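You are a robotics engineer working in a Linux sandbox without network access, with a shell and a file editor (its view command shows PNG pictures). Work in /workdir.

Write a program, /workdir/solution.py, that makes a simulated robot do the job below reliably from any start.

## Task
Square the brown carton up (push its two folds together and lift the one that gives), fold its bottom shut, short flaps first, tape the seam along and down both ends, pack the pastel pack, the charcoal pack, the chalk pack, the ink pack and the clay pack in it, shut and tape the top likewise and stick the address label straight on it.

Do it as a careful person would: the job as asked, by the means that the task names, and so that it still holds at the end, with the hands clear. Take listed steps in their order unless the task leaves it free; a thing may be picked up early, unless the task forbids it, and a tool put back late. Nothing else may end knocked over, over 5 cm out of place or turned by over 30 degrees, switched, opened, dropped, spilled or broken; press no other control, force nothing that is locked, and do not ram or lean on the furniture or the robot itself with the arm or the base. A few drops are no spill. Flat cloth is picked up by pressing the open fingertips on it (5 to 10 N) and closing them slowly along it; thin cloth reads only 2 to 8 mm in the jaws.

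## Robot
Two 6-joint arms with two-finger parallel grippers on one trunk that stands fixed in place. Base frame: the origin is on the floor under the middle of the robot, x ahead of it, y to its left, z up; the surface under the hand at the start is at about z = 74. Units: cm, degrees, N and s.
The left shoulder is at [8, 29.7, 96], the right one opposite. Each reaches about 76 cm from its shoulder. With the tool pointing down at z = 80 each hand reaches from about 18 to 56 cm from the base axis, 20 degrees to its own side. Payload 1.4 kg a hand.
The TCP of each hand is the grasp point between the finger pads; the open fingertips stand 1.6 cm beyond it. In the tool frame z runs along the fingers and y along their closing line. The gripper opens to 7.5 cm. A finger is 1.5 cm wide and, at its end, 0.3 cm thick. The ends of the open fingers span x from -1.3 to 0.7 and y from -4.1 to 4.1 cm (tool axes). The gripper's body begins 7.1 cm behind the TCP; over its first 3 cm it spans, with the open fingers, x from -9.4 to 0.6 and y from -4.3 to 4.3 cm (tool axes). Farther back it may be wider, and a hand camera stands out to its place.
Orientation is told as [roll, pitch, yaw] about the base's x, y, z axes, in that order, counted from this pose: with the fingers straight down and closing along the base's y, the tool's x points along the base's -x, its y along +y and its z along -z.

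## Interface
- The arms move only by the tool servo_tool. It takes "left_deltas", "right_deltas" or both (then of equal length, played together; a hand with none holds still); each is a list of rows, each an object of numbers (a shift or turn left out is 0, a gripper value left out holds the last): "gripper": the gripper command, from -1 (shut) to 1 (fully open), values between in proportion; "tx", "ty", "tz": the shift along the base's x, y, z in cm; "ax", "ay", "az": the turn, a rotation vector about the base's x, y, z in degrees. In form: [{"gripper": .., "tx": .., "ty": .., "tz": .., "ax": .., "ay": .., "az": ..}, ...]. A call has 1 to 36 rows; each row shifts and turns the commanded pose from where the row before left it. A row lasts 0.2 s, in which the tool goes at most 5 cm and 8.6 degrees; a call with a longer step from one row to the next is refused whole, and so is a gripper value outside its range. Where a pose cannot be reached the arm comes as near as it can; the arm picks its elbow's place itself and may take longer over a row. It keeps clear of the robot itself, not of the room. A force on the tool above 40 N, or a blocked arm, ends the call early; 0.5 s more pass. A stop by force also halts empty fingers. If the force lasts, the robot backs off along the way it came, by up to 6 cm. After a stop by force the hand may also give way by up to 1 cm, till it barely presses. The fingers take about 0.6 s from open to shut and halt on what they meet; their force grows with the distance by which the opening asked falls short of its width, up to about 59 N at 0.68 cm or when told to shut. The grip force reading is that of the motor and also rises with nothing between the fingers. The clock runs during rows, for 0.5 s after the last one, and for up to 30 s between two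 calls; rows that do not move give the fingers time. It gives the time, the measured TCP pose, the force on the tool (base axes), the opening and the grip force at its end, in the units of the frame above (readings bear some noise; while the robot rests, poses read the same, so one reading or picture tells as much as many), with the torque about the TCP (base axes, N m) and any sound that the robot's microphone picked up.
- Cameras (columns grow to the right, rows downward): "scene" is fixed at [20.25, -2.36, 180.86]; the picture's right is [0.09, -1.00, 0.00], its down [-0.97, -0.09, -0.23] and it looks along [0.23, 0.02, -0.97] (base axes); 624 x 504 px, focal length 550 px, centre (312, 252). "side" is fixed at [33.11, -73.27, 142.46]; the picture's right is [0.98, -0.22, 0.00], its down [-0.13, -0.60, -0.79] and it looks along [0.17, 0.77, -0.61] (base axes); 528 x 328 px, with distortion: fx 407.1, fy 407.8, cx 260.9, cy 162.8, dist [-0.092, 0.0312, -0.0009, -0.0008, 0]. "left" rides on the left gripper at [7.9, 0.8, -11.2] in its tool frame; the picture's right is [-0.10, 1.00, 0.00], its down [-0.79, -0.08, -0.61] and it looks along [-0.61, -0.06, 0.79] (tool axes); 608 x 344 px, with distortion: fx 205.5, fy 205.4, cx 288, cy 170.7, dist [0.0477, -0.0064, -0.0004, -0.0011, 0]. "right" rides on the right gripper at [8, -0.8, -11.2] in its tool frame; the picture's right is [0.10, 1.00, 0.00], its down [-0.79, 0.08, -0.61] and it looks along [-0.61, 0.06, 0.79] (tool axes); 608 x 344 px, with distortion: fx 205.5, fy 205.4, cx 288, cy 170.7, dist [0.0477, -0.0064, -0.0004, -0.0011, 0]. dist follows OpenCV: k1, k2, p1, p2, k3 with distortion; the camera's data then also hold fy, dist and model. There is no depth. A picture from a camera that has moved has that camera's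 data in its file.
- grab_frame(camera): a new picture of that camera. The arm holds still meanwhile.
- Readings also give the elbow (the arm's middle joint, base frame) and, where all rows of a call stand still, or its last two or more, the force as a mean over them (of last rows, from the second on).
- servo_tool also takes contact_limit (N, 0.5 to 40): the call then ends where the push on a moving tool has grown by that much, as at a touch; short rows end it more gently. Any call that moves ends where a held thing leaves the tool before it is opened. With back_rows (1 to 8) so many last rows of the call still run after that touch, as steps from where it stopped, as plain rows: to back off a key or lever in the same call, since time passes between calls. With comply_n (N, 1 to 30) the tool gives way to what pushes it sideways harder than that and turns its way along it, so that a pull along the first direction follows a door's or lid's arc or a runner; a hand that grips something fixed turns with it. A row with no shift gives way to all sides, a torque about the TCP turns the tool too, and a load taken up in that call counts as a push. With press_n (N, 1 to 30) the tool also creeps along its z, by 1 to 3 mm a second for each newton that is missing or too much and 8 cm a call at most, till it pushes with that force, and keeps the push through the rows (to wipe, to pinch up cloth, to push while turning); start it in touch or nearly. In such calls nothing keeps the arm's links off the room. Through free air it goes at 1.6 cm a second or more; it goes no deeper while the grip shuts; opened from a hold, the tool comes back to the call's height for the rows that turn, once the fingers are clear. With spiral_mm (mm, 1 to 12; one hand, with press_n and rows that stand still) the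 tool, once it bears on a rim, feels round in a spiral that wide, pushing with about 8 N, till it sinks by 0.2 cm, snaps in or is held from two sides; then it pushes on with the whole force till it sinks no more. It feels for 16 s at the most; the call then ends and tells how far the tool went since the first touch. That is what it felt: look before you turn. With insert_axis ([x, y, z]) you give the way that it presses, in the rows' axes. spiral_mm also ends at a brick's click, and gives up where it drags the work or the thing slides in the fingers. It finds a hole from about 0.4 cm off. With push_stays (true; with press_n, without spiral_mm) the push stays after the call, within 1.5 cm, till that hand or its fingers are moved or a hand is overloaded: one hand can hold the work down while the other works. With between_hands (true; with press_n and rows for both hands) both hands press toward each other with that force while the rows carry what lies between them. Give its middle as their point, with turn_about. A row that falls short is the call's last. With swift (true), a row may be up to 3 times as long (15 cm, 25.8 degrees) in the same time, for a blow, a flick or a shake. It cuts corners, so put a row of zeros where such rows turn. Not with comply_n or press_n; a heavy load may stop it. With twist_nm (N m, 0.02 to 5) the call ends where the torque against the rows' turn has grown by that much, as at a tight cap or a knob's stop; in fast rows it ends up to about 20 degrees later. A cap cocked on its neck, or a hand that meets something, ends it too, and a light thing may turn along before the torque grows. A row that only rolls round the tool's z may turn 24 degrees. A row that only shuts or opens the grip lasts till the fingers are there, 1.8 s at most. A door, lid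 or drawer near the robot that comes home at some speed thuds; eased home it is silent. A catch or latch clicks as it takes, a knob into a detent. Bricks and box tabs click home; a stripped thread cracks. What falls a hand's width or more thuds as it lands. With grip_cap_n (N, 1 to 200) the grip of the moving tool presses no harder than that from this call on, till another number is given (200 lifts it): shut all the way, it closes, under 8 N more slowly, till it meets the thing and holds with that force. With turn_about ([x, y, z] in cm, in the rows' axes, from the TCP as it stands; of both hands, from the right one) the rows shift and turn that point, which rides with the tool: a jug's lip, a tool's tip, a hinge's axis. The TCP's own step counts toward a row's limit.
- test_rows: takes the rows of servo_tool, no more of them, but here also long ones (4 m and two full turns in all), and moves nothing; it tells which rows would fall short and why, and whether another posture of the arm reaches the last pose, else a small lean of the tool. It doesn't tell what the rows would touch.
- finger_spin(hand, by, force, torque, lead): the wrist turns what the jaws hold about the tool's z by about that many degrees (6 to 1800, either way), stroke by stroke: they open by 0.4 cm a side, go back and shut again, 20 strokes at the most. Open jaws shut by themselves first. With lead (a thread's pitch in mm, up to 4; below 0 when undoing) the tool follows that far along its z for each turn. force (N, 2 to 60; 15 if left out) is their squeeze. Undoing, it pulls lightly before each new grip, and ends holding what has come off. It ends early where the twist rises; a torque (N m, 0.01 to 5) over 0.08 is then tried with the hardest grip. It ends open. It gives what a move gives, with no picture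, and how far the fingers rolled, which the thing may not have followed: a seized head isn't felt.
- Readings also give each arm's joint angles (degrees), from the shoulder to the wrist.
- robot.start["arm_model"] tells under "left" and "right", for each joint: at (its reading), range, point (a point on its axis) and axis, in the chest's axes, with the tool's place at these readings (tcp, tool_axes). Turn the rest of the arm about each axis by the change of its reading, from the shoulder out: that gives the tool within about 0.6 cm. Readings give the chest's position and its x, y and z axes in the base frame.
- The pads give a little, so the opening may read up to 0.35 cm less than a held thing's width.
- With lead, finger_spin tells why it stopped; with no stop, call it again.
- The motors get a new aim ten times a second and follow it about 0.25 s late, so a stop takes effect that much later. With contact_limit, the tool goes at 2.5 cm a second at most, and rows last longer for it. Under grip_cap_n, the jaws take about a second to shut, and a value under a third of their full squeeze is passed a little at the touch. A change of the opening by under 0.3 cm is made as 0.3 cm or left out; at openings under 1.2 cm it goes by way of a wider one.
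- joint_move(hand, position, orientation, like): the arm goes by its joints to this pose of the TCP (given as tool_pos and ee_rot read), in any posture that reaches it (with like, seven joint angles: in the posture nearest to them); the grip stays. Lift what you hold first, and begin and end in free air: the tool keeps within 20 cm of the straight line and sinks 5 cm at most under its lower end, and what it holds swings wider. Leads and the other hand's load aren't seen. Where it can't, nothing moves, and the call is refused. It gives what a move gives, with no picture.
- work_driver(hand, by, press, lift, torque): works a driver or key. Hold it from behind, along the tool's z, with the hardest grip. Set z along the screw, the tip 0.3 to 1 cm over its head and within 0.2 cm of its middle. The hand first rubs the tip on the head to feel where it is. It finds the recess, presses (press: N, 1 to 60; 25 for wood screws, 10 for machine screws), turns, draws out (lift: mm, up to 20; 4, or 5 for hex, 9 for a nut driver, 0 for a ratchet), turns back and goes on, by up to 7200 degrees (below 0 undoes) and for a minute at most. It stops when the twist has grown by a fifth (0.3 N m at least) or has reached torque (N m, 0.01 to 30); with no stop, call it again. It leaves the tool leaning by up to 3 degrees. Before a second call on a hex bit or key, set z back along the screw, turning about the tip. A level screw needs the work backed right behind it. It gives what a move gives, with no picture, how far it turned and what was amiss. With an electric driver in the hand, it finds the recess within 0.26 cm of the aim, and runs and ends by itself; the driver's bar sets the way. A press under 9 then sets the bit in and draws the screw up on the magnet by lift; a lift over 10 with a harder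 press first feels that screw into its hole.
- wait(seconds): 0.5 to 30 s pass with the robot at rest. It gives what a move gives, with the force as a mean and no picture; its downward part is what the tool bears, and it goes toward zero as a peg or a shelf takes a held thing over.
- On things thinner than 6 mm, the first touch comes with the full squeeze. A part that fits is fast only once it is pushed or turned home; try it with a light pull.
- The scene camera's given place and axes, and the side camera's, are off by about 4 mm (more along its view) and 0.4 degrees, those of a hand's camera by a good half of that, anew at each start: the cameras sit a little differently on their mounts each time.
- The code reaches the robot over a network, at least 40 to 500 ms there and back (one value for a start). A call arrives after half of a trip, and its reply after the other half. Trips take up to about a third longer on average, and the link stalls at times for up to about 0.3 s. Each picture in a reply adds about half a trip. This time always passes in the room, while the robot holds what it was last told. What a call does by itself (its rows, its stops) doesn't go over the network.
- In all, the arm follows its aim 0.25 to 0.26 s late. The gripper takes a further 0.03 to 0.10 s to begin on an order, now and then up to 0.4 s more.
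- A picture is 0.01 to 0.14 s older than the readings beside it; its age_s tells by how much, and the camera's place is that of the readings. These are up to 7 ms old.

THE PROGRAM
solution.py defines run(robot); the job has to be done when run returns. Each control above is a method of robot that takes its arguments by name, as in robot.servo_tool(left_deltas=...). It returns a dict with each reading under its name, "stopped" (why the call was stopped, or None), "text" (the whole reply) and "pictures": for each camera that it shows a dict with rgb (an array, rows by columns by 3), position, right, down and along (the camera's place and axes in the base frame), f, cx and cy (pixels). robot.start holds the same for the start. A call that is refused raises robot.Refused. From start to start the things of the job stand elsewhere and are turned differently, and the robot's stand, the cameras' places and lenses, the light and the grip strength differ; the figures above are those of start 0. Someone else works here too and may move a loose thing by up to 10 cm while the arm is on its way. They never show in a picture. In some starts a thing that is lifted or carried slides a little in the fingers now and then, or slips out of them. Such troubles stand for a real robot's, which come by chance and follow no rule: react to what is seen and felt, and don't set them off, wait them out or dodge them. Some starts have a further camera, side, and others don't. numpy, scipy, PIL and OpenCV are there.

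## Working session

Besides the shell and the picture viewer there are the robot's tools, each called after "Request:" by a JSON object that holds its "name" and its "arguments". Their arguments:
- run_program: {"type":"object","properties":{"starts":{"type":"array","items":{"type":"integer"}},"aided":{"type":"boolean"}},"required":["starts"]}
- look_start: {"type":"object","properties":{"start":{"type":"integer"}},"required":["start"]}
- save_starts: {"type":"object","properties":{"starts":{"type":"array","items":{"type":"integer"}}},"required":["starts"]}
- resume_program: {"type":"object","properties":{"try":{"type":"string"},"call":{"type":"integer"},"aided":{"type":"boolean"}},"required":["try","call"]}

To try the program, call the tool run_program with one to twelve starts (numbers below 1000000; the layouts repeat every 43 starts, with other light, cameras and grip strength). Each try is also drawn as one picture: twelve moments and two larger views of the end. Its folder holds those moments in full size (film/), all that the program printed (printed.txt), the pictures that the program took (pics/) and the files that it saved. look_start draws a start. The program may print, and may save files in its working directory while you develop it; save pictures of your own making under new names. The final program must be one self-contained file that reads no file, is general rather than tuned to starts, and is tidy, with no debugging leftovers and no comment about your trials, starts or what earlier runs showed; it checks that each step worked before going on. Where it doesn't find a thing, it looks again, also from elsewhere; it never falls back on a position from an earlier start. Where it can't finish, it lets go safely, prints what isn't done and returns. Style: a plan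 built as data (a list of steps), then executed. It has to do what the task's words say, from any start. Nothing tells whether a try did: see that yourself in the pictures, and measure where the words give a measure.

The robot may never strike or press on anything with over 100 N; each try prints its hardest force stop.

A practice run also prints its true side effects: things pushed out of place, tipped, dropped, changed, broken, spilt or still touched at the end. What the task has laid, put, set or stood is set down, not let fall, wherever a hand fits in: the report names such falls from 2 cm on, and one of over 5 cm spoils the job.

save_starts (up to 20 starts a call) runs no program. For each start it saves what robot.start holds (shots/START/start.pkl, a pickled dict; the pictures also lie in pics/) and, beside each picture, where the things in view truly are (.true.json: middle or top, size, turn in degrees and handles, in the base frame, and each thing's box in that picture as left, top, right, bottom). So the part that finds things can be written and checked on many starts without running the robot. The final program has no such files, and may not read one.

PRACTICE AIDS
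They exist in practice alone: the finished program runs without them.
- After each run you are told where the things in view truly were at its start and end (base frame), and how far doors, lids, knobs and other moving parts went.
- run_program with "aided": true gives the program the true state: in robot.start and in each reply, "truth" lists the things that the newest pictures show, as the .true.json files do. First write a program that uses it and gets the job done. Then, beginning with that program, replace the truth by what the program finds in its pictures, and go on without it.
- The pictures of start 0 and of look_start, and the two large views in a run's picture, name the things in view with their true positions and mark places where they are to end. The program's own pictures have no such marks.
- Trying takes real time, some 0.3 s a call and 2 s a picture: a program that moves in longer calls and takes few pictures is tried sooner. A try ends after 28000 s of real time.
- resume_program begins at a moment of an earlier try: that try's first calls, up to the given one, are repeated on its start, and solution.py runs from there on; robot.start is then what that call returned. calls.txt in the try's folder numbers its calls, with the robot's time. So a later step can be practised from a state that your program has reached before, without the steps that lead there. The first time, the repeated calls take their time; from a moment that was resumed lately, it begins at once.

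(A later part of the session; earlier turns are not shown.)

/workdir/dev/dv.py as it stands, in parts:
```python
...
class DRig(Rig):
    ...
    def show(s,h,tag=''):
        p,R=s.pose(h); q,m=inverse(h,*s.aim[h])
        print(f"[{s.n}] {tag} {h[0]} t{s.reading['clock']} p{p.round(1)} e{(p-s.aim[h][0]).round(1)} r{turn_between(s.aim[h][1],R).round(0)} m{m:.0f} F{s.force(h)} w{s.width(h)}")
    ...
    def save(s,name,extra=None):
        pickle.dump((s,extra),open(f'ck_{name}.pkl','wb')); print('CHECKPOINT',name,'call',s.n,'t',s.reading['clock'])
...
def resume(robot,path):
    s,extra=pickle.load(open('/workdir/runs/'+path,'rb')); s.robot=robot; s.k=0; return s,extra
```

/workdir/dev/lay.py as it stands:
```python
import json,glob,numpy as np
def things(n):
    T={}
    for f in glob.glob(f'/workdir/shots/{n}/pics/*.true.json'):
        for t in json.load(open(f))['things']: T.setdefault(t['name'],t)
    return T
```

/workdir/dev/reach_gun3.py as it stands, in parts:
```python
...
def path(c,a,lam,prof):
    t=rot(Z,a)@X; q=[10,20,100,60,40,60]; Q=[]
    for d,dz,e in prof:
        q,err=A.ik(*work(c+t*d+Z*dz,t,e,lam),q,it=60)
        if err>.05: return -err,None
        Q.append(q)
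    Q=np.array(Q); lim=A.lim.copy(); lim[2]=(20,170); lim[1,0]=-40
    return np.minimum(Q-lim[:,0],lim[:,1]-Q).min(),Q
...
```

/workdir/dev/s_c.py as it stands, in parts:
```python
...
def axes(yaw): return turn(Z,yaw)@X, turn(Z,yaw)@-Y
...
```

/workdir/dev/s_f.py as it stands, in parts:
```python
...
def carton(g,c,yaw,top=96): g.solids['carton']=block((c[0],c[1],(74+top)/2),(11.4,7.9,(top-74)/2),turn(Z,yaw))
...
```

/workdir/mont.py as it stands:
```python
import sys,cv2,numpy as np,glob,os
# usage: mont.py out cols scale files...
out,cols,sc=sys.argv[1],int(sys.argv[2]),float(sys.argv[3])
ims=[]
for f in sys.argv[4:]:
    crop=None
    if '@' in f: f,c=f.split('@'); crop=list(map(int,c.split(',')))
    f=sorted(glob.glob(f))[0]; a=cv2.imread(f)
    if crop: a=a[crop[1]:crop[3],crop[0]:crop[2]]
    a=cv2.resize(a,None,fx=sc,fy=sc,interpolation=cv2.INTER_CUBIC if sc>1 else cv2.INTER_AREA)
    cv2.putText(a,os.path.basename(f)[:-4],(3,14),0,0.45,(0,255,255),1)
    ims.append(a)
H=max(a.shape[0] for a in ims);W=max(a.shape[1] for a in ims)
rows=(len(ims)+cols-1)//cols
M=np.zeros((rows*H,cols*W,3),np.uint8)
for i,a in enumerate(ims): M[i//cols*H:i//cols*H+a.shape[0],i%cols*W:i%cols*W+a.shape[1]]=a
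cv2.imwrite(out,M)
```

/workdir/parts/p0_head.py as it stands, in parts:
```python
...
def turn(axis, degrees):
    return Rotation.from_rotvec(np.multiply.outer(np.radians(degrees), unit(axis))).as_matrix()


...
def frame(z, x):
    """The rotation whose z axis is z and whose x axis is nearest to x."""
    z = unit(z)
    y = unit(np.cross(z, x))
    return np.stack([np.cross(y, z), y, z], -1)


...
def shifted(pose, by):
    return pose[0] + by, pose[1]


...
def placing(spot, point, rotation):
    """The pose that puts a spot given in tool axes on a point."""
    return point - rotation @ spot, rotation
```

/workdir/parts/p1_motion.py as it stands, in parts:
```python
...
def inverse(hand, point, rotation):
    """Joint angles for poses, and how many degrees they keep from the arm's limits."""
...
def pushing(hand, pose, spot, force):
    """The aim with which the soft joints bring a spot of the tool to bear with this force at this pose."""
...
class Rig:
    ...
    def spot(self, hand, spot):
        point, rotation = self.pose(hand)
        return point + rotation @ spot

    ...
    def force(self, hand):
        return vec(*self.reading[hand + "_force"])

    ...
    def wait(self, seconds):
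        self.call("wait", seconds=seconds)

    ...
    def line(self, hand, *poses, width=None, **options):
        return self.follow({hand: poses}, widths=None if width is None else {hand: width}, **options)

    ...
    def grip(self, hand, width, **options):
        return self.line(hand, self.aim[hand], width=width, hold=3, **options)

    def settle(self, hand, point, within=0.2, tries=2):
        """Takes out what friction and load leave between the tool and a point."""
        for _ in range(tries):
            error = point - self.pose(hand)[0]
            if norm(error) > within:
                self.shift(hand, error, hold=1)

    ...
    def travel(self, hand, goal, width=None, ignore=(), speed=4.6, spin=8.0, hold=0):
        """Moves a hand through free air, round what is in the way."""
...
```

View /workdir/v/a.png

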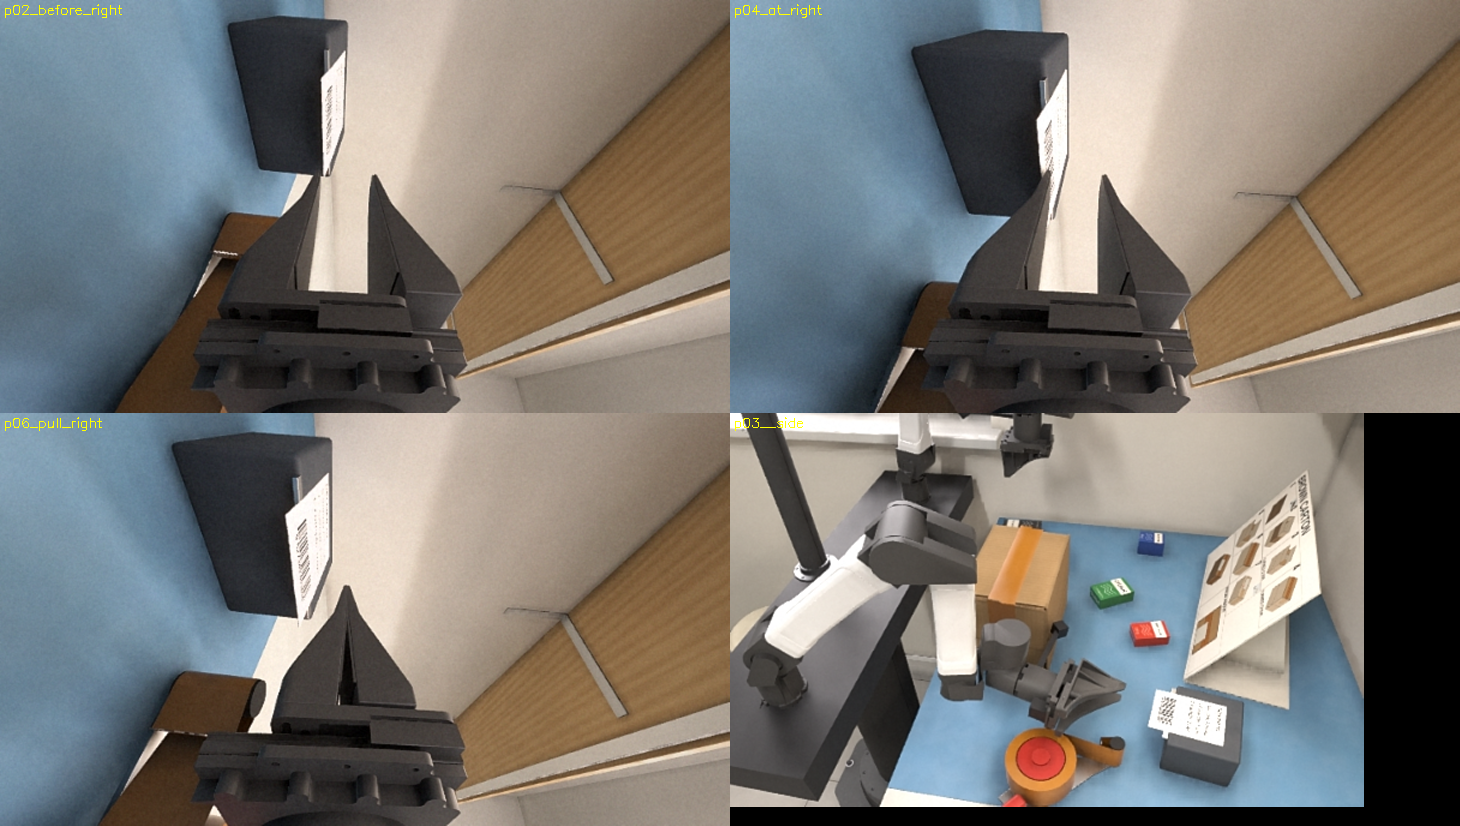

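```bash
cd /workdir/runs/072_start39 && python3 ../../mont.py ../../v/a.png 3 3 p02*.png@220,20,380,200 p04*.png@220,20,380,200 p05*.png@220,20,380,200 p03*.png@330,180,490,328 p01*.png@290,90,450,230
```

```text
(no output)
```

View /workdir/v/a.png

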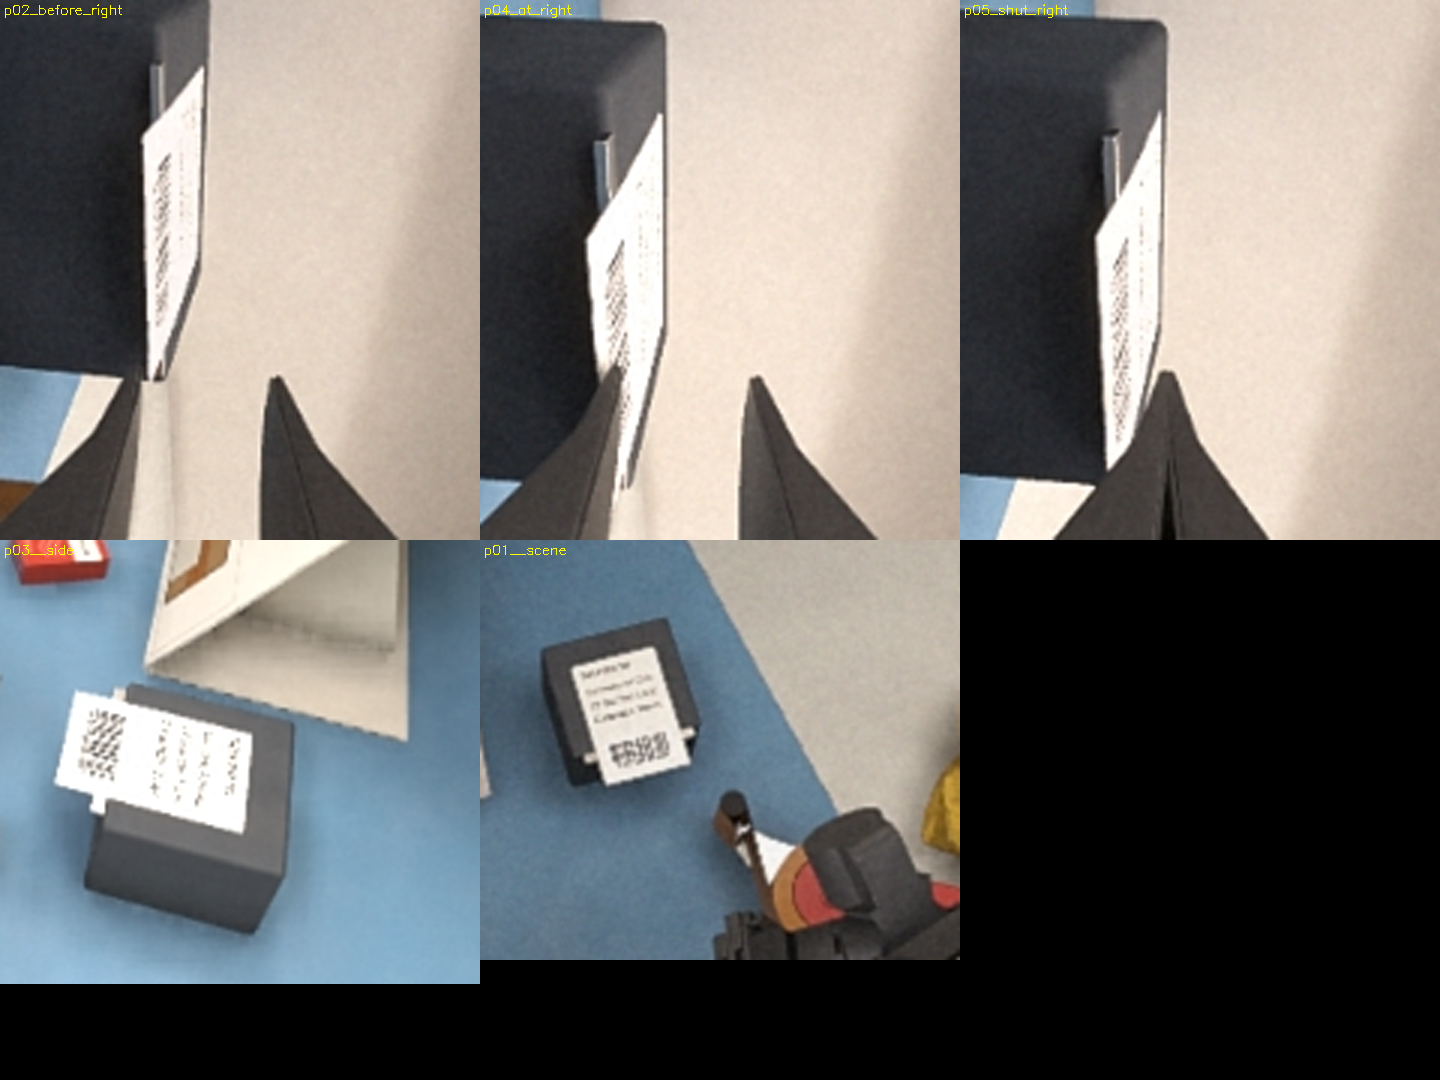

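```bash
cd /workdir && cat > dev/s_h.py <<'EOF'
from s_g import *
def label_pose(front,yaw,depth,pitch=0,roll=90):
    d=turn(Z,yaw)@X; z=d*cos(pitch)-Z*sin(pitch)
    return placing(V(0,0,0.8),front+d*(depth-0.8),frame(z,-Z)@turn(Z,roll))
EOF
cat > solution.py <<'EOF'
import sys; sys.path.insert(0,'/workdir/dev')
from s_h import *
def run(robot):
    g,(c,yaw)=resume(robot,'069_start39/ck_straight.pkl'); h='right'
    g.pic('scene'); L=g.truth['address label']
    ly=L['yaw']+90; d=turn(Z,ly)@X; front=V(*L['centre'])-5.7*d
    carton(g,c,yaw,92)
    g.travel('left',(V(30,25,98),DOWN),width=0)
    P=lambda dd,p=28: label_pose(front,ly,dd,p,-90)
    g.travel(h,P(-2),width=4.5,hold=1); g.settle(h,P(-2)[0]); g.pic(h,'before')
    g.line(h,P(1.7),speed=1,hold=1); g.settle(h,P(1.7)[0]); g.show(h); g.pic(h,'at'); g.save('at_label',(c,yaw,front,ly))
    g.grip(h,0); g.show(h); g.pic(h,'shut'); print(g.truth['address label'])
    for k in (2,5,9,13):
        g.line(h,shifted(P(1.7),-d*k*0.7+Z*k*0.7),speed=1,hold=1); g.show(h); g.pic(h,'pull'); print(g.truth['address label'])
    g.pic('side'); g.save('has_label',(c,yaw,front,ly))
EOF
```

```text
(no output)
```

Request:
{"name": "resume_program", "arguments": {"try": "069_start39", "call": 268, "aided": true}}

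```text
start 39: the program ran to its end; ended at 390 s after 21 calls; force stops 0; side effects: parcel label is still touched; parcel back is still touched; picture: runs/073_start39/film.png
truly, at the start (base frame, cm): brown carton middle [33.1, 3.2, 74.2], turned -80.0 degrees; pastel pack middle [41.2, 26.0, 75.2], turned -178.0 degrees; brown carton inside top [28.7, 2.5, 81.8], turned -80.0 degrees; charcoal pack middle [30.7, 37.0, 75.1], turned 94.0 degrees; chalk pack middle [55.1, 13.8, 75.4], turned -60.0 degrees; ink pack middle [63.8, 33.4, 76.0], turned -92.0 degrees; clay pack middle [63.3, 2.5, 75.2], turned -75.0 degrees; address label middle [68.5, -21.7, 81.5], turned -100.0 degrees; brown carton front bottom flap middle [24.3, 1.8, 74.2], turned to 0.0 degrees (shut 90.0, open 0.0); brown carton left bottom flap middle [24.1, 5.3, 74.8], turned to 0.0 degrees (shut 90.0, open 0.0); brown carton back bottom flap middle [26.8, -13.0, 75.1], turned to 0.0 degrees (shut 90.0, open 0.0); brown carton left wall middle [32.5, 6.7, 74.8], turned to 2.0 degrees (shut 90.0, open 0.0); brown carton back wall middle [35.6, -11.5, 75.1], turned to 178.0 degrees (shut 90.0, open 0.0); brown carton right bottom flap middle [27.8, -16.4, 74.4], turned to -0.0 degrees (shut 90.0, open 0.0); brown carton right wall middle [36.2, -15.0, 74.4], turned to 2.0 degrees (shut 90.0, open 0.0); brown carton front top flap middle [41.8, 4.7, 74.2], turned to 0.0 degrees (shut 90.0, open 0.0)
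truly, at the end (base frame, cm): brown carton middle [30.4, 1.8, 86.6], turned -87.0 degrees; pastel pack middle [41.2, 26.0, 75.2], turned -178.0 degrees; brown carton inside top [38.0, 2.3, 91.1], turned -87.0 degrees; charcoal pack middle [30.7, 37.0, 75.1], turned 94.0 degrees; chalk pack middle [55.1, 13.8, 75.4], turned -60.0 degrees; ink pack middle [63.8, 33.4, 76.0], turned -92.0 degrees; clay pack middle [63.3, 2.5, 75.2], turned -75.0 degrees; address label middle [59.1, -20.1, 88.1], turned -101.0 degrees; brown carton left wall middle [37.4, 13.1, 86.6], turned to 87.5 degrees (shut 90.0, open 0.0); brown carton left bottom flap middle [37.5, 9.3, 91.0], turned to 95.5 degrees (shut 90.0, open 0.0); brown carton right wall middle [38.7, -9.2, 86.6], turned to 87.5 degrees (shut 90.0, open 0.0); brown carton right bottom flap middle [38.6, -5.4, 91.2], turned to 91.3 degrees (shut 90.0, open 0.0); red tape gun middle [44.9, -34.4, 76.9], turned 50.0 degrees; brown carton right top flap middle [38.7, -9.1, 78.2], turned to 1.2 degrees (shut 90.0, open 0.0); label feeder middle [71.1, -22.1, 77.7], turned -100.0 degrees; brown carton back wall middle [45.7, 2.1, 86.6], turned to 92.5 degrees (shut 90.0, open 0.0)
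truly, parts that move: brown carton front bottom flap turns from 90 (shut) to 0 (open) degrees: 0 at the start, 0 to 90.4 on the way, 90.4 at the end; brown carton left bottom flap turns from 90 (shut) to 0 (open) degrees: 0 at the start, 0 to 95.6 on the way, 95.5 at the end; brown carton back bottom flap turns from 90 (shut) to 0 (open) degrees: 0 at the start, 0 to 90.3 on the way, 90.3 at the end; brown carton left wall turns from 90 (shut) to 0 (open) degrees: 2 at the start, 2 to 87.5 on the way, 87.5 at the end; brown carton back wall turns from 90 (shut) to 0 (open) degrees: 178 at the start, 92.5 to 178 on the way, 92.5 at the end; brown carton right bottom flap turns from 90 (shut) to 0 (open) degrees: -0 at the start, -0 to 91.4 on the way, 91.3 at the end; brown carton right wall turns from 90 (shut) to 0 (open) degrees: 2 at the start, 2 to 87.5 on the way, 87.5 at the end; brown carton front top flap turns from 90 (shut) to 0 (open) degrees: 0 at the start, 0 to 0 on the way, 0 at the end
   route right [270] clearance [ 1.4  2.3  5.9 11.  10.4  7.4  4.8  3.4  0.8 -1.3 -2.1]
[277]  r t380.5 p[ 63.3 -20.6  82. ] e[-0.3  0.3  0.6] r[ 0. -1. -0.] m43 F[-3.4 -0.3  0.6] w4.52
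CHECKPOINT at_label call 278 t 380.5
[279]  r t382.5 p[ 63.5 -20.6  82.4] e[-0.1  0.3  1.1] r[-2. -1.  1.] m43 F[-6.3  0.   3.8] w0.01
{'name': 'address label', 'centre': [68.7, -21.7, 82.3], 'size': [7.6, 11.4, 0.0], 'yaw': -101.0, 'tilt': 1, 'foot_top_z': [81.5, 83.1]}
[281]  r t384.1 p[ 62.2 -20.8  82.7] e[ 0.5 -0.2 -0.6] r[-1. -0.  0.] m44 F[ 4.3  0.3 -1.9] w0.0
{'name': 'address label', 'centre': [67.4, -22.2, 82.4], 'size': [7.6, 11.4, 0.0], 'yaw': -102.0, 'tilt': 3, 'foot_top_z': [81.5, 83.4]}
[283]  r t385.8 p[ 60.1 -20.3  84.8] e[ 0.4 -0.2 -0.6] r[-0. -0.  1.] m45 F[ 2.2  0.1 -0.9] w0.0
{'name': 'address label', 'centre': [65.1, -21.6, 83.5], 'size': [7.6, 11.4, 0.0], 'yaw': -101.0, 'tilt': 20, 'foot_top_z': [81.5, 85.5]}
[285]  r t387.6 p[ 57.4 -19.7  87.8] e[ 0.6 -0.  -0.4] r[ 0. -0.  1.] m46 F[ 3.2  0.8 -1.6] w0.0
{'name': 'address label', 'centre': [61.8, -20.7, 84.9], 'size': [7.6, 11.4, 0.0], 'yaw': -101.0, 'tilt': 38, 'foot_top_z': [81.5, 88.4]}
[287]  r t389.4 p[ 54.8 -19.1  90.9] e[ 0.6  0.1 -0.1] r[ 0. -0.  1.] m48 F[ 2.7  1.2 -2.2] w0.0
{'name': 'address label', 'centre': [59.1, -20.0, 88.1], 'size': [7.6, 11.4, 0.0], 'yaw': -101.0, 'tilt': 39, 'foot_top_z': [84.6, 91.6]}
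CHECKPOINT has_label call 289 t 389.4
```

```bash
cd /workdir/runs/073_start39 && python3 ../../mont.py ../../v/a.png 4 1.4 $(for f in p0[2-8]*.png; do echo $f@160,0,420,260; done) p09*.png@250,68,510,328
```

```text
(no output)
```

View /workdir/v/a.png

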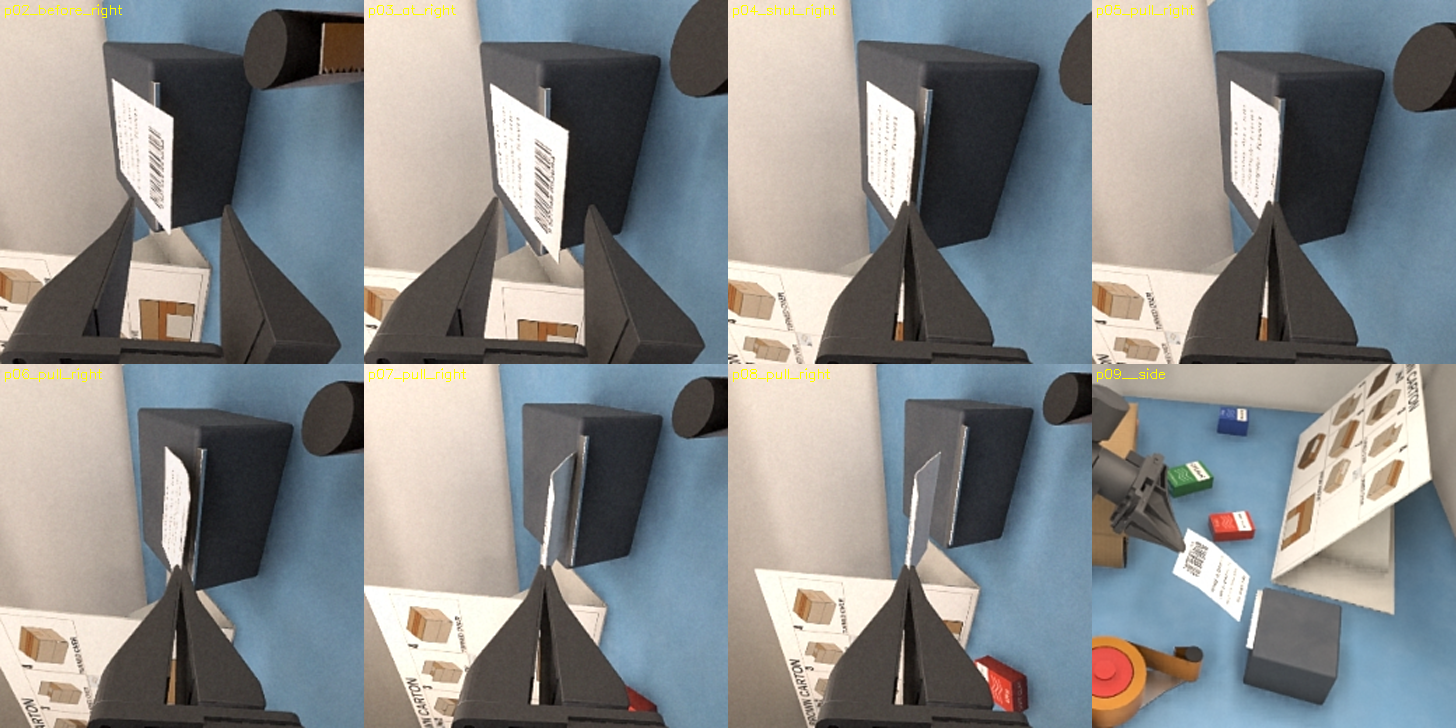

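```bash
cd /workdir && cat > solution.py <<'EOF'
import sys; sys.path.insert(0,'/workdir/dev')
from s_h import *
def run(robot):
    g,(c,yaw,front,ly)=resume(robot,'073_start39/ck_has_label.pkl'); h='right'
    c,yaw=g.box(''); carton(g,c,yaw,92); top=91.85; A,B=axes(yaw)
    def lab(tag):
        g.pic('side',tag); g.pic(h,tag); L=g.truth['address label']; d=V(*L['centre'])-V(*c[:2],top); print(tag,'label s %.1f b %.1f up %.2f'%(d@A,d@B,d[2]),L['yaw'],L['tilt'],L['foot_top_z'],'F',g.force(h),'tip up',(g.spot(h,TIP)[2]-top).round(1))
    P=lambda s,up,p=30: label_pose(V(*c[:2],top+up)+A*s+B*3.3,yaw,1.7,p,-90)
    print([inverse(h,*P(-5.7,u))[1].round() for u in (12,6,1)])
    g.load[h]=np.array([(x,0,z,1.5) for x in (-2.5,2.5) for z in (3,7,10)]); g.line(h,shifted(g.aim[h],Z*12-X*4))
    g.travel(h,P(-3.5,10),hold=1); g.settle(h,P(-3.5,10)[0]); lab('over')
    g.line(h,P(-3.5,6.5),speed=1,hold=1); lab('touch')
    g.line(h,P(-5.2,3.5),speed=1,hold=1); lab('half')
    g.line(h,P(-5.7,1.2),speed=1,hold=1); lab('down'); g.save('label_down',(c,yaw))
    g.line(h,P(-5.7,1.8),width=1.6,hold=3); lab('open')
    g.line(h,P(-8.5,2.2),speed=0.6,hold=1); lab('back')
    g.line(h,P(-12.5,3),speed=1,hold=1); lab('back2')
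EOF
```

```text
(no output)
```

Request:
{"name": "resume_program", "arguments": {"try": "073_start39", "call": 289, "aided": true}}

```text
start 39: the program crashed; ended at 392 s after 2 calls; force stops 0; side effects: parcel label is still touched; picture: runs/074_start39/film.png
truly, at the start (base frame, cm): brown carton middle [33.1, 3.2, 74.2], turned -80.0 degrees; pastel pack middle [41.2, 26.0, 75.2], turned -178.0 degrees; brown carton inside top [28.7, 2.5, 81.8], turned -80.0 degrees; charcoal pack middle [30.7, 37.0, 75.1], turned 94.0 degrees; chalk pack middle [55.1, 13.8, 75.4], turned -60.0 degrees; ink pack middle [63.8, 33.4, 76.0], turned -92.0 degrees; clay pack middle [63.3, 2.5, 75.2], turned -75.0 degrees; address label middle [68.5, -21.7, 81.5], turned -100.0 degrees; brown carton front bottom flap middle [24.3, 1.8, 74.2], turned to 0.0 degrees (shut 90.0, open 0.0); brown carton left bottom flap middle [24.1, 5.3, 74.8], turned to 0.0 degrees (shut 90.0, open 0.0); brown carton back bottom flap middle [26.8, -13.0, 75.1], turned to 0.0 degrees (shut 90.0, open 0.0); brown carton left wall middle [32.5, 6.7, 74.8], turned to 2.0 degrees (shut 90.0, open 0.0); brown carton back wall middle [35.6, -11.5, 75.1], turned to 178.0 degrees (shut 90.0, open 0.0); brown carton right bottom flap middle [27.8, -16.4, 74.4], turned to -0.0 degrees (shut 90.0, open 0.0); brown carton right wall middle [36.2, -15.0, 74.4], turned to 2.0 degrees (shut 90.0, open 0.0); brown carton front top flap middle [41.8, 4.7, 74.2], turned to 0.0 degrees (shut 90.0, open 0.0)
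truly, at the end (base frame, cm): brown carton middle [30.4, 1.8, 86.6], turned -87.0 degrees; pastel pack middle [41.2, 26.0, 75.2], turned -178.0 degrees; brown carton inside top [38.0, 2.3, 91.1], turned -87.0 degrees; charcoal pack middle [30.7, 37.0, 75.1], turned 94.0 degrees; chalk pack middle [55.1, 13.8, 75.4], turned -60.0 degrees; ink pack middle [63.8, 33.4, 76.0], turned -92.0 degrees; clay pack middle [63.3, 2.5, 75.2], turned -75.0 degrees; address label middle [54.9, -20.2, 100.1], turned -101.0 degrees; brown carton left wall middle [37.4, 13.1, 86.6], turned to 87.5 degrees (shut 90.0, open 0.0); brown carton left bottom flap middle [37.5, 9.3, 91.0], turned to 95.5 degrees (shut 90.0, open 0.0); brown carton right bottom flap middle [38.6, -5.4, 91.2], turned to 91.3 degrees (shut 90.0, open 0.0); brown carton right wall middle [38.7, -9.2, 86.6], turned to 87.5 degrees (shut 90.0, open 0.0); brown carton left top flap middle [37.4, 13.1, 78.2], turned to -0.0 degrees (shut 90.0, open 0.0); brown carton front bottom flap middle [34.2, 2.0, 91.7], turned to 90.4 degrees (shut 90.0, open 0.0); brown carton back bottom flap middle [41.9, 1.9, 91.7], turned to 90.3 degrees (shut 90.0, open 0.0); brown carton back wall middle [45.7, 2.1, 86.6], turned to 92.5 degrees (shut 90.0, open 0.0)
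truly, parts that move: brown carton front bottom flap turns from 90 (shut) to 0 (open) degrees: 0 at the start, 0 to 90.4 on the way, 90.4 at the end; brown carton left bottom flap turns from 90 (shut) to 0 (open) degrees: 0 at the start, 0 to 95.6 on the way, 95.5 at the end; brown carton back bottom flap turns from 90 (shut) to 0 (open) degrees: 0 at the start, 0 to 90.3 on the way, 90.3 at the end; brown carton left wall turns from 90 (shut) to 0 (open) degrees: 2 at the start, 2 to 87.5 on the way, 87.5 at the end; brown carton back wall turns from 90 (shut) to 0 (open) degrees: 178 at the start, 92.5 to 178 on the way, 92.5 at the end; brown carton right bottom flap turns from 90 (shut) to 0 (open) degrees: -0 at the start, -0 to 91.4 on the way, 91.3 at the end; brown carton right wall turns from 90 (shut) to 0 (open) degrees: 2 at the start, 2 to 87.5 on the way, 87.5 at the end; brown carton front top flap turns from 90 (shut) to 0 (open) degrees: 0 at the start, 0 to 0 on the way, 0 at the end
 c [38.   2.  86.6] yaw 93.0 axis [[0.0, 0.0, 1.0]] shear 87.5 lb96 rb91 F [ 0. -0. -1.] [ 3.  1. -2.]
[np.float64(-30.0), np.float64(-30.0), np.float64(-30.0)]
Traceback (most recent call last):
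  File "solution.py", line 11, in run
    g.travel(h,P(-3.5,10),hold=1); g.settle(h,P(-3.5,10)[0]); lab('over')
    ~~~~~~~~^^^^^^^^^^^^^^^^^^^^^
  File "/workdir/parts/p1_motion.py", line 222, in travel
    way = self.route(hand, goal, None if width is None else max(width, self.width(hand)), ignore)
  File "/workdir/dev/dv.py", line 20, in route
    w=Rig.route(s,h,goal,width,ignore); q=np.array([np.interp(np.linspace(0,3,31),range(4),j) for j in w.T]).T; c=s.clearance(h,q,width,ignore)
  File "/workdir/parts/p1_motion.py", line 199, in route
    raise Failed(f"the {hand} arm cannot reach {goal[0].round()}")
dv.Failed: the right arm cannot reach [ 42.  -1. 102.]
```

```bash
cd /workdir/runs/074_start39 && python3 ../../mont.py ../../v/a.png 4 1.6 $(for f in p*_side.png; do echo $f@160,40,380,200; done) $(for f in p*_right.png; do echo $f@180,40,400,200; done)
```

```text
Traceback (most recent call last):
  File "/workdir/runs/074_start39/../../mont.py", line 8, in <module>
    f=sorted(glob.glob(f))[0]; a=cv2.imread(f)
      ~~~~~~~~~~~~~~~~~~~~^^^
IndexError: list index out of range
```

View /workdir/v/a.png

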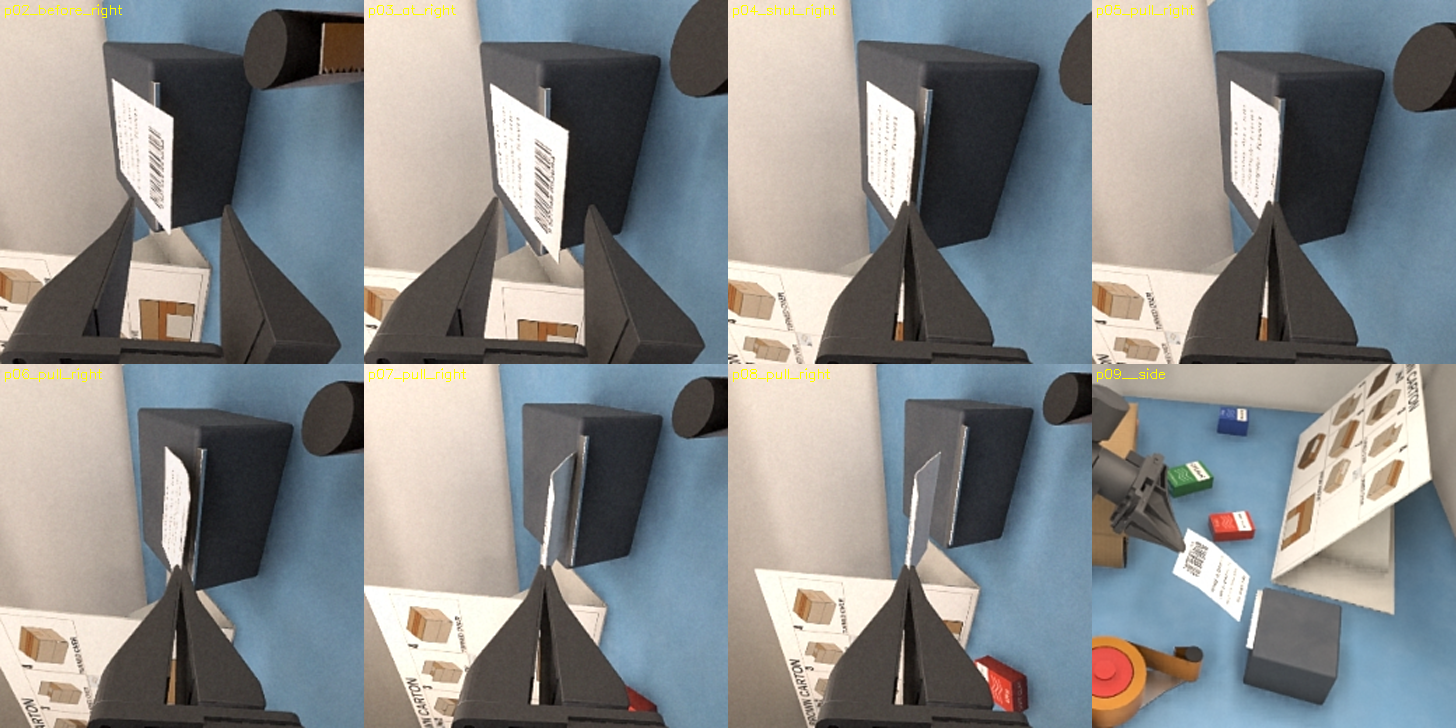

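```bash
cd /workdir/dev && cat > reach_label.py <<'EOF'
from s_h import *
from lay import things
for roll in (90,-90):
  for cx in (36,42,50):
    for z in (86,93):
      print('roll',roll,'cx',cx,'z',z,{y:int(min(inverse('right',*label_pose(V(cx,-1,z+u)-5.7*(turn(Z,y)@X),y,1.7,30,roll))[1] for u in (0,7))) for y in (-35,-20,0,20,35,50,65,80,95,110,125,145)})
out={90:[],-90:[]}
for n in range(40):
    L=things(n).get('address label'); ly=L['yaw']+90; front=V(*L['centre'])-5.7*(turn(Z,ly)@X)
    for roll in out: out[roll].append(int(min(inverse('right',*label_pose(front,ly,dd,28,roll))[1] for dd in (-2,1.7))))
print(out)
EOF
python3 reach_label.py
```

```text
roll 90 cx 36 z 86 {-35: -28, -20: -56, 0: -22, 20: 8, 35: 10, 50: 15, 65: 26, 80: 36, 95: 29, 110: 20, 125: -15, 145: -98}
roll 90 cx 36 z 93 {-35: -28, -20: -56, 0: -22, 20: 8, 35: 17, 50: 21, 65: 31, 80: 36, 95: 29, 110: 6, 125: -44, 145: -122}
roll 90 cx 42 z 86 {-35: -42, -20: -49, 0: -9, 20: 15, 35: 22, 50: 28, 65: 40, 80: 35, 95: 28, 110: 3, 125: -74, 145: -155}
roll 90 cx 42 z 93 {-35: -42, -20: -49, 0: -9, 20: 15, 35: 27, 50: 33, 65: 45, 80: 35, 95: 28, 110: -22, 125: -100, 145: -177}
roll 90 cx 50 z 86 {-35: -60, -20: -30, 0: 0, 20: 20, 35: 33, 50: 45, 65: 44, 80: 33, 95: 23, 110: -72, 125: -153, 145: -231}
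roll 90 cx 50 z 93 {-35: -60, -20: -30, 0: 0, 20: 20, 35: 33, 50: 45, 65: 44, 80: 33, 95: -9, 110: -98, 125: -176, 145: -250}
roll -90 cx 36 z 86 {-35: -9, -20: 25, 0: 32, 20: 28, 35: 17, 50: 11, 65: 12, 80: -7, 95: -37, 110: -52, 125: -26, 145: -34}
roll -90 cx 36 z 93 {-35: -35, -20: 11, 0: 32, 20: 34, 35: 23, 50: 17, 65: 12, 80: -7, 95: -37, 110: -52, 125: -26, 145: -62}
roll -90 cx 42 z 86 {-35: -6, -20: 28, 0: 36, 20: 34, 35: 24, 50: 21, 65: 7, 80: -13, 95: -42, 110: -47, 125: -23, 145: -92}
roll -90 cx 42 z 93 {-35: -37, -20: 23, 0: 36, 20: 38, 35: 29, 50: 22, 65: 7, 80: -13, 95: -42, 110: -47, 125: -31, 145: -116}
roll -90 cx 50 z 86 {-35: -23, -20: 30, 0: 43, 20: 42, 35: 30, 50: 18, 65: 3, 80: -18, 95: -48, 110: -43, 125: -82, 145: -169}
roll -90 cx 50 z 93 {-35: -47, -20: 30, 0: 43, 20: 42, 35: 30, 50: 18, 65: 3, 80: -18, 95: -48, 110: -43, 125: -107, 145: -190}
{90: [0, 35, 32, -13, 24, 23, 19, 23, 42, 1, 22, 26, 30, 24, 24, 24, 25, 11, 32, 24, 23, 18, 23, 27, 27, 31, 33, 31, 17, 27, 24, 23, 19, 28, 27, 23, 23, 29, 33, 17], -90: [41, 26, 25, 33, 37, 33, 41, 38, 18, 31, 38, 34, 30, 37, 37, 37, 35, 49, 28, 37, 37, 41, 33, 34, 34, 29, 27, 26, 42, 34, 37, 37, 41, 32, 30, 33, 33, 24, 27, 43]}
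```

```bash
cd /workdir && python3 - <<'EOF'
s=open('solution.py').read()
s=s.replace("top=91.85; A,B=axes(yaw)","top=91.85; yaw=30; A,B=axes(yaw)").replace("+A*s+B*3.3","+A*s")
open('solution.py','w').write(s)
EOF
```

```text
(no output)
```

Request:
{"name": "resume_program", "arguments": {"try": "073_start39", "call": 289, "aided": true}}

```text
start 39: the program ran to its end; ended at 408 s after 25 calls; force stops 0; side effects: parcel label is still touched; picture: runs/075_start39/film.png
truly, at the start (base frame, cm): brown carton middle [33.1, 3.2, 74.2], turned -80.0 degrees; pastel pack middle [41.2, 26.0, 75.2], turned -178.0 degrees; brown carton inside top [28.7, 2.5, 81.8], turned -80.0 degrees; charcoal pack middle [30.7, 37.0, 75.1], turned 94.0 degrees; chalk pack middle [55.1, 13.8, 75.4], turned -60.0 degrees; ink pack middle [63.8, 33.4, 76.0], turned -92.0 degrees; clay pack middle [63.3, 2.5, 75.2], turned -75.0 degrees; address label middle [68.5, -21.7, 81.5], turned -100.0 degrees; brown carton front bottom flap middle [24.3, 1.8, 74.2], turned to 0.0 degrees (shut 90.0, open 0.0); brown carton left bottom flap middle [24.1, 5.3, 74.8], turned to 0.0 degrees (shut 90.0, open 0.0); brown carton back bottom flap middle [26.8, -13.0, 75.1], turned to 0.0 degrees (shut 90.0, open 0.0); brown carton left wall middle [32.5, 6.7, 74.8], turned to 2.0 degrees (shut 90.0, open 0.0); brown carton back wall middle [35.6, -11.5, 75.1], turned to 178.0 degrees (shut 90.0, open 0.0); brown carton right bottom flap middle [27.8, -16.4, 74.4], turned to -0.0 degrees (shut 90.0, open 0.0); brown carton right wall middle [36.2, -15.0, 74.4], turned to 2.0 degrees (shut 90.0, open 0.0); brown carton front top flap middle [41.8, 4.7, 74.2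], turned to 0.0 degrees (shut 90.0, open 0.0)
truly, at the end (base frame, cm): brown carton middle [30.4, 1.8, 86.6], turned -87.0 degrees; pastel pack middle [41.2, 26.0, 75.2], turned -178.0 degrees; brown carton inside top [38.0, 2.3, 91.1], turned -87.0 degrees; charcoal pack middle [30.7, 37.0, 75.1], turned 94.0 degrees; chalk pack middle [55.1, 13.8, 75.4], turned -60.0 degrees; ink pack middle [63.8, 33.4, 76.0], turned -92.0 degrees; clay pack middle [63.3, 2.5, 75.2], turned -75.0 degrees; address label middle [31.9, -0.4, 93.6], turned -59.0 degrees; brown carton front bottom flap middle [34.2, 2.0, 91.7], turned to 90.4 degrees (shut 90.0, open 0.0); brown carton right bottom flap middle [38.6, -5.4, 91.2], turned to 91.3 degrees (shut 90.0, open 0.0); brown carton right wall middle [38.7, -9.2, 86.6], turned to 87.5 degrees (shut 90.0, open 0.0); brown carton back bottom flap middle [41.9, 1.9, 91.7], turned to 90.3 degrees (shut 90.0, open 0.0); brown carton left bottom flap middle [37.5, 9.3, 91.0], turned to 95.5 degrees (shut 90.0, open 0.0); brown carton left wall middle [37.4, 13.1, 86.6], turned to 87.5 degrees (shut 90.0, open 0.0); brown carton front top flap middle [30.4, 1.8, 77.8], turned to 0.8 degrees (shut 90.0, open 0.0); brown carton back wall middle [45.7, 2.1, 86.6], turned to 92.5 degrees (shut 90.0, open 0.0)
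truly, parts that move: brown carton front bottom flap turns from 90 (shut) to 0 (open) degrees: 0 at the start, 0 to 90.4 on the way, 90.4 at the end; brown carton left bottom flap turns from 90 (shut) to 0 (open) degrees: 0 at the start, 0 to 95.5 on the way, 95.5 at the end; brown carton back bottom flap turns from 90 (shut) to 0 (open) degrees: 0 at the start, 0 to 90.3 on the way, 90.3 at the end; brown carton left wall turns from 90 (shut) to 0 (open) degrees: 2 at the start, 2 to 87.5 on the way, 87.5 at the end; brown carton back wall turns from 90 (shut) to 0 (open) degrees: 178 at the start, 92.5 to 178 on the way, 92.5 at the end; brown carton right bottom flap turns from 90 (shut) to 0 (open) degrees: -0 at the start, -0 to 91.3 on the way, 91.3 at the end; brown carton right wall turns from 90 (shut) to 0 (open) degrees: 2 at the start, 2 to 87.5 on the way, 87.5 at the end; brown carton front top flap turns from 90 (shut) to 0 (open) degrees: 0 at the start, 0 to 0.8 on the way, 0.8 at the end
 c [38.   2.  86.6] yaw 93.0 axis [[0.0, 0.0, 1.0]] shear 87.5 lb96 rb91 F [ 0. -0. -1.] [ 3.  1. -2.]
[np.float64(47.0), np.float64(40.0), np.float64(34.0)]
over label s 1.2 b -0.8 up 7.15 -62.0 41 [95.4, 102.6] F [1.3 2.5 1.4] tip up 9.5
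touch label s 1.1 b -0.7 up 4.85 -62.0 40 [93.1, 100.3] F [-0.7  0.2  1.6] tip up 7.0
half label s 0.5 b -0.4 up 2.65 -61.0 28 [91.9, 97.2] F [0.  0.2 1.3] tip up 4.0
down label s 0.4 b -0.4 up 1.55 -61.0 14 [91.9, 94.9] F [-0.1 -0.9  2. ] tip up 1.6
CHECKPOINT label_down call 305 t 401.5
open label s 0.1 b -0.5 up 1.15 -61.0 11 [91.9, 94.1] F [0.9 0.1 0. ] tip up 1.7
back label s -2.3 b -0.8 up 1.35 -59.0 13 [91.9, 94.5] F [ 1.8  1.9 -0.6] tip up 2.1
back2 label s -6.5 b -1.0 up 1.75 -59.0 18 [91.8, 95.4] F [1.  2.5 0.6] tip up 3.0
```

```bash
cd /workdir/runs/075_start39 && python3 ../../mont.py ../../v/a.png 4 1.6 $(for f in p*_side.png; do echo $f@160,40,380,200; done) $(for f in p*_right.png; do echo $f@180,40,400,200; done)
```

```text
(no output)
```

View /workdir/v/a.png

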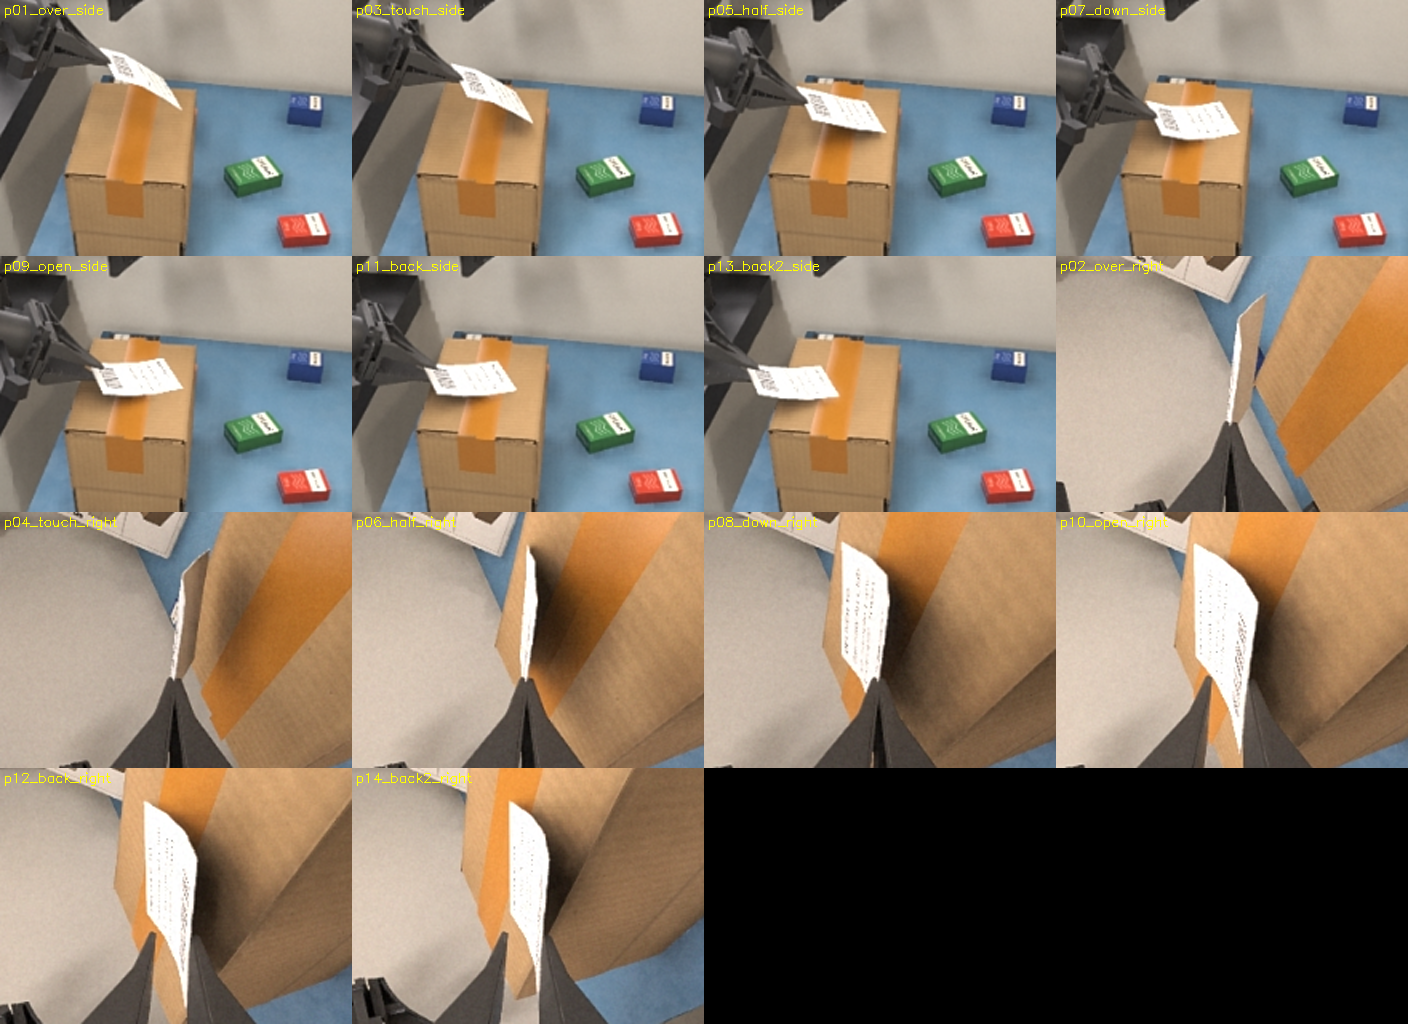

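```bash
cd /workdir && cat > solution.py <<'EOF'
import sys; sys.path.insert(0,'/workdir/dev')
from s_h import *
def run(robot):
    g,(c,yaw)=resume(robot,'075_start39/ck_label_down.pkl'); h='right'
    top=91.85; A,B=axes(yaw); g.load[h]=np.zeros((0,4))
    def lab(tag):
        g.pic('side',tag); L=g.truth['address label']; d=V(*L['centre'])-V(*c[:2],top); print(tag,'label s %.1f b %.1f up %.2f'%(d@A,d@B,d[2]),L['yaw'],L['tilt'],L['foot_top_z'],'F',g.force(h),g.force('left'))
    P=lambda s,up,p=30: label_pose(V(*c[:2],top+up)+A*s,yaw,1.7,p,-90)
    d=turn(Z,-60)@X
    Q=lambda s,up,b=0: placing(TIP,V(*c[:2],top+up)+A*s+B*b,frame(d*sin(40)-Z*cos(40),-d))
    def press(s,F=8,b=0):
        g.line('left',Q(s,1.5,b),speed=1.5); g.line('left',Q(s,0,b),pushing('left',Q(s,0,b),TIP,-Z*F),speed=1,hold=3)
    g.travel('left',Q(4,4),width=0,hold=1); press(4); lab('pressed')
    g.line(h,P(-5.7,1.8),width=1.6,hold=3); lab('open')
    g.line(h,P(-8.5,2.2),speed=0.6,hold=1); lab('back')
    g.line(h,P(-12.5,3),speed=1,hold=1); lab('back2')
    g.line('left',Q(4,3)); lab('off')
    for s in (1.3,-1.3,-4): press(s); g.line('left',Q(s,3)); lab('p%d'%s)
    g.line('left',Q(-4,8,-8)); g.wait(5); lab('end')
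EOF
```

```text
(no output)
```

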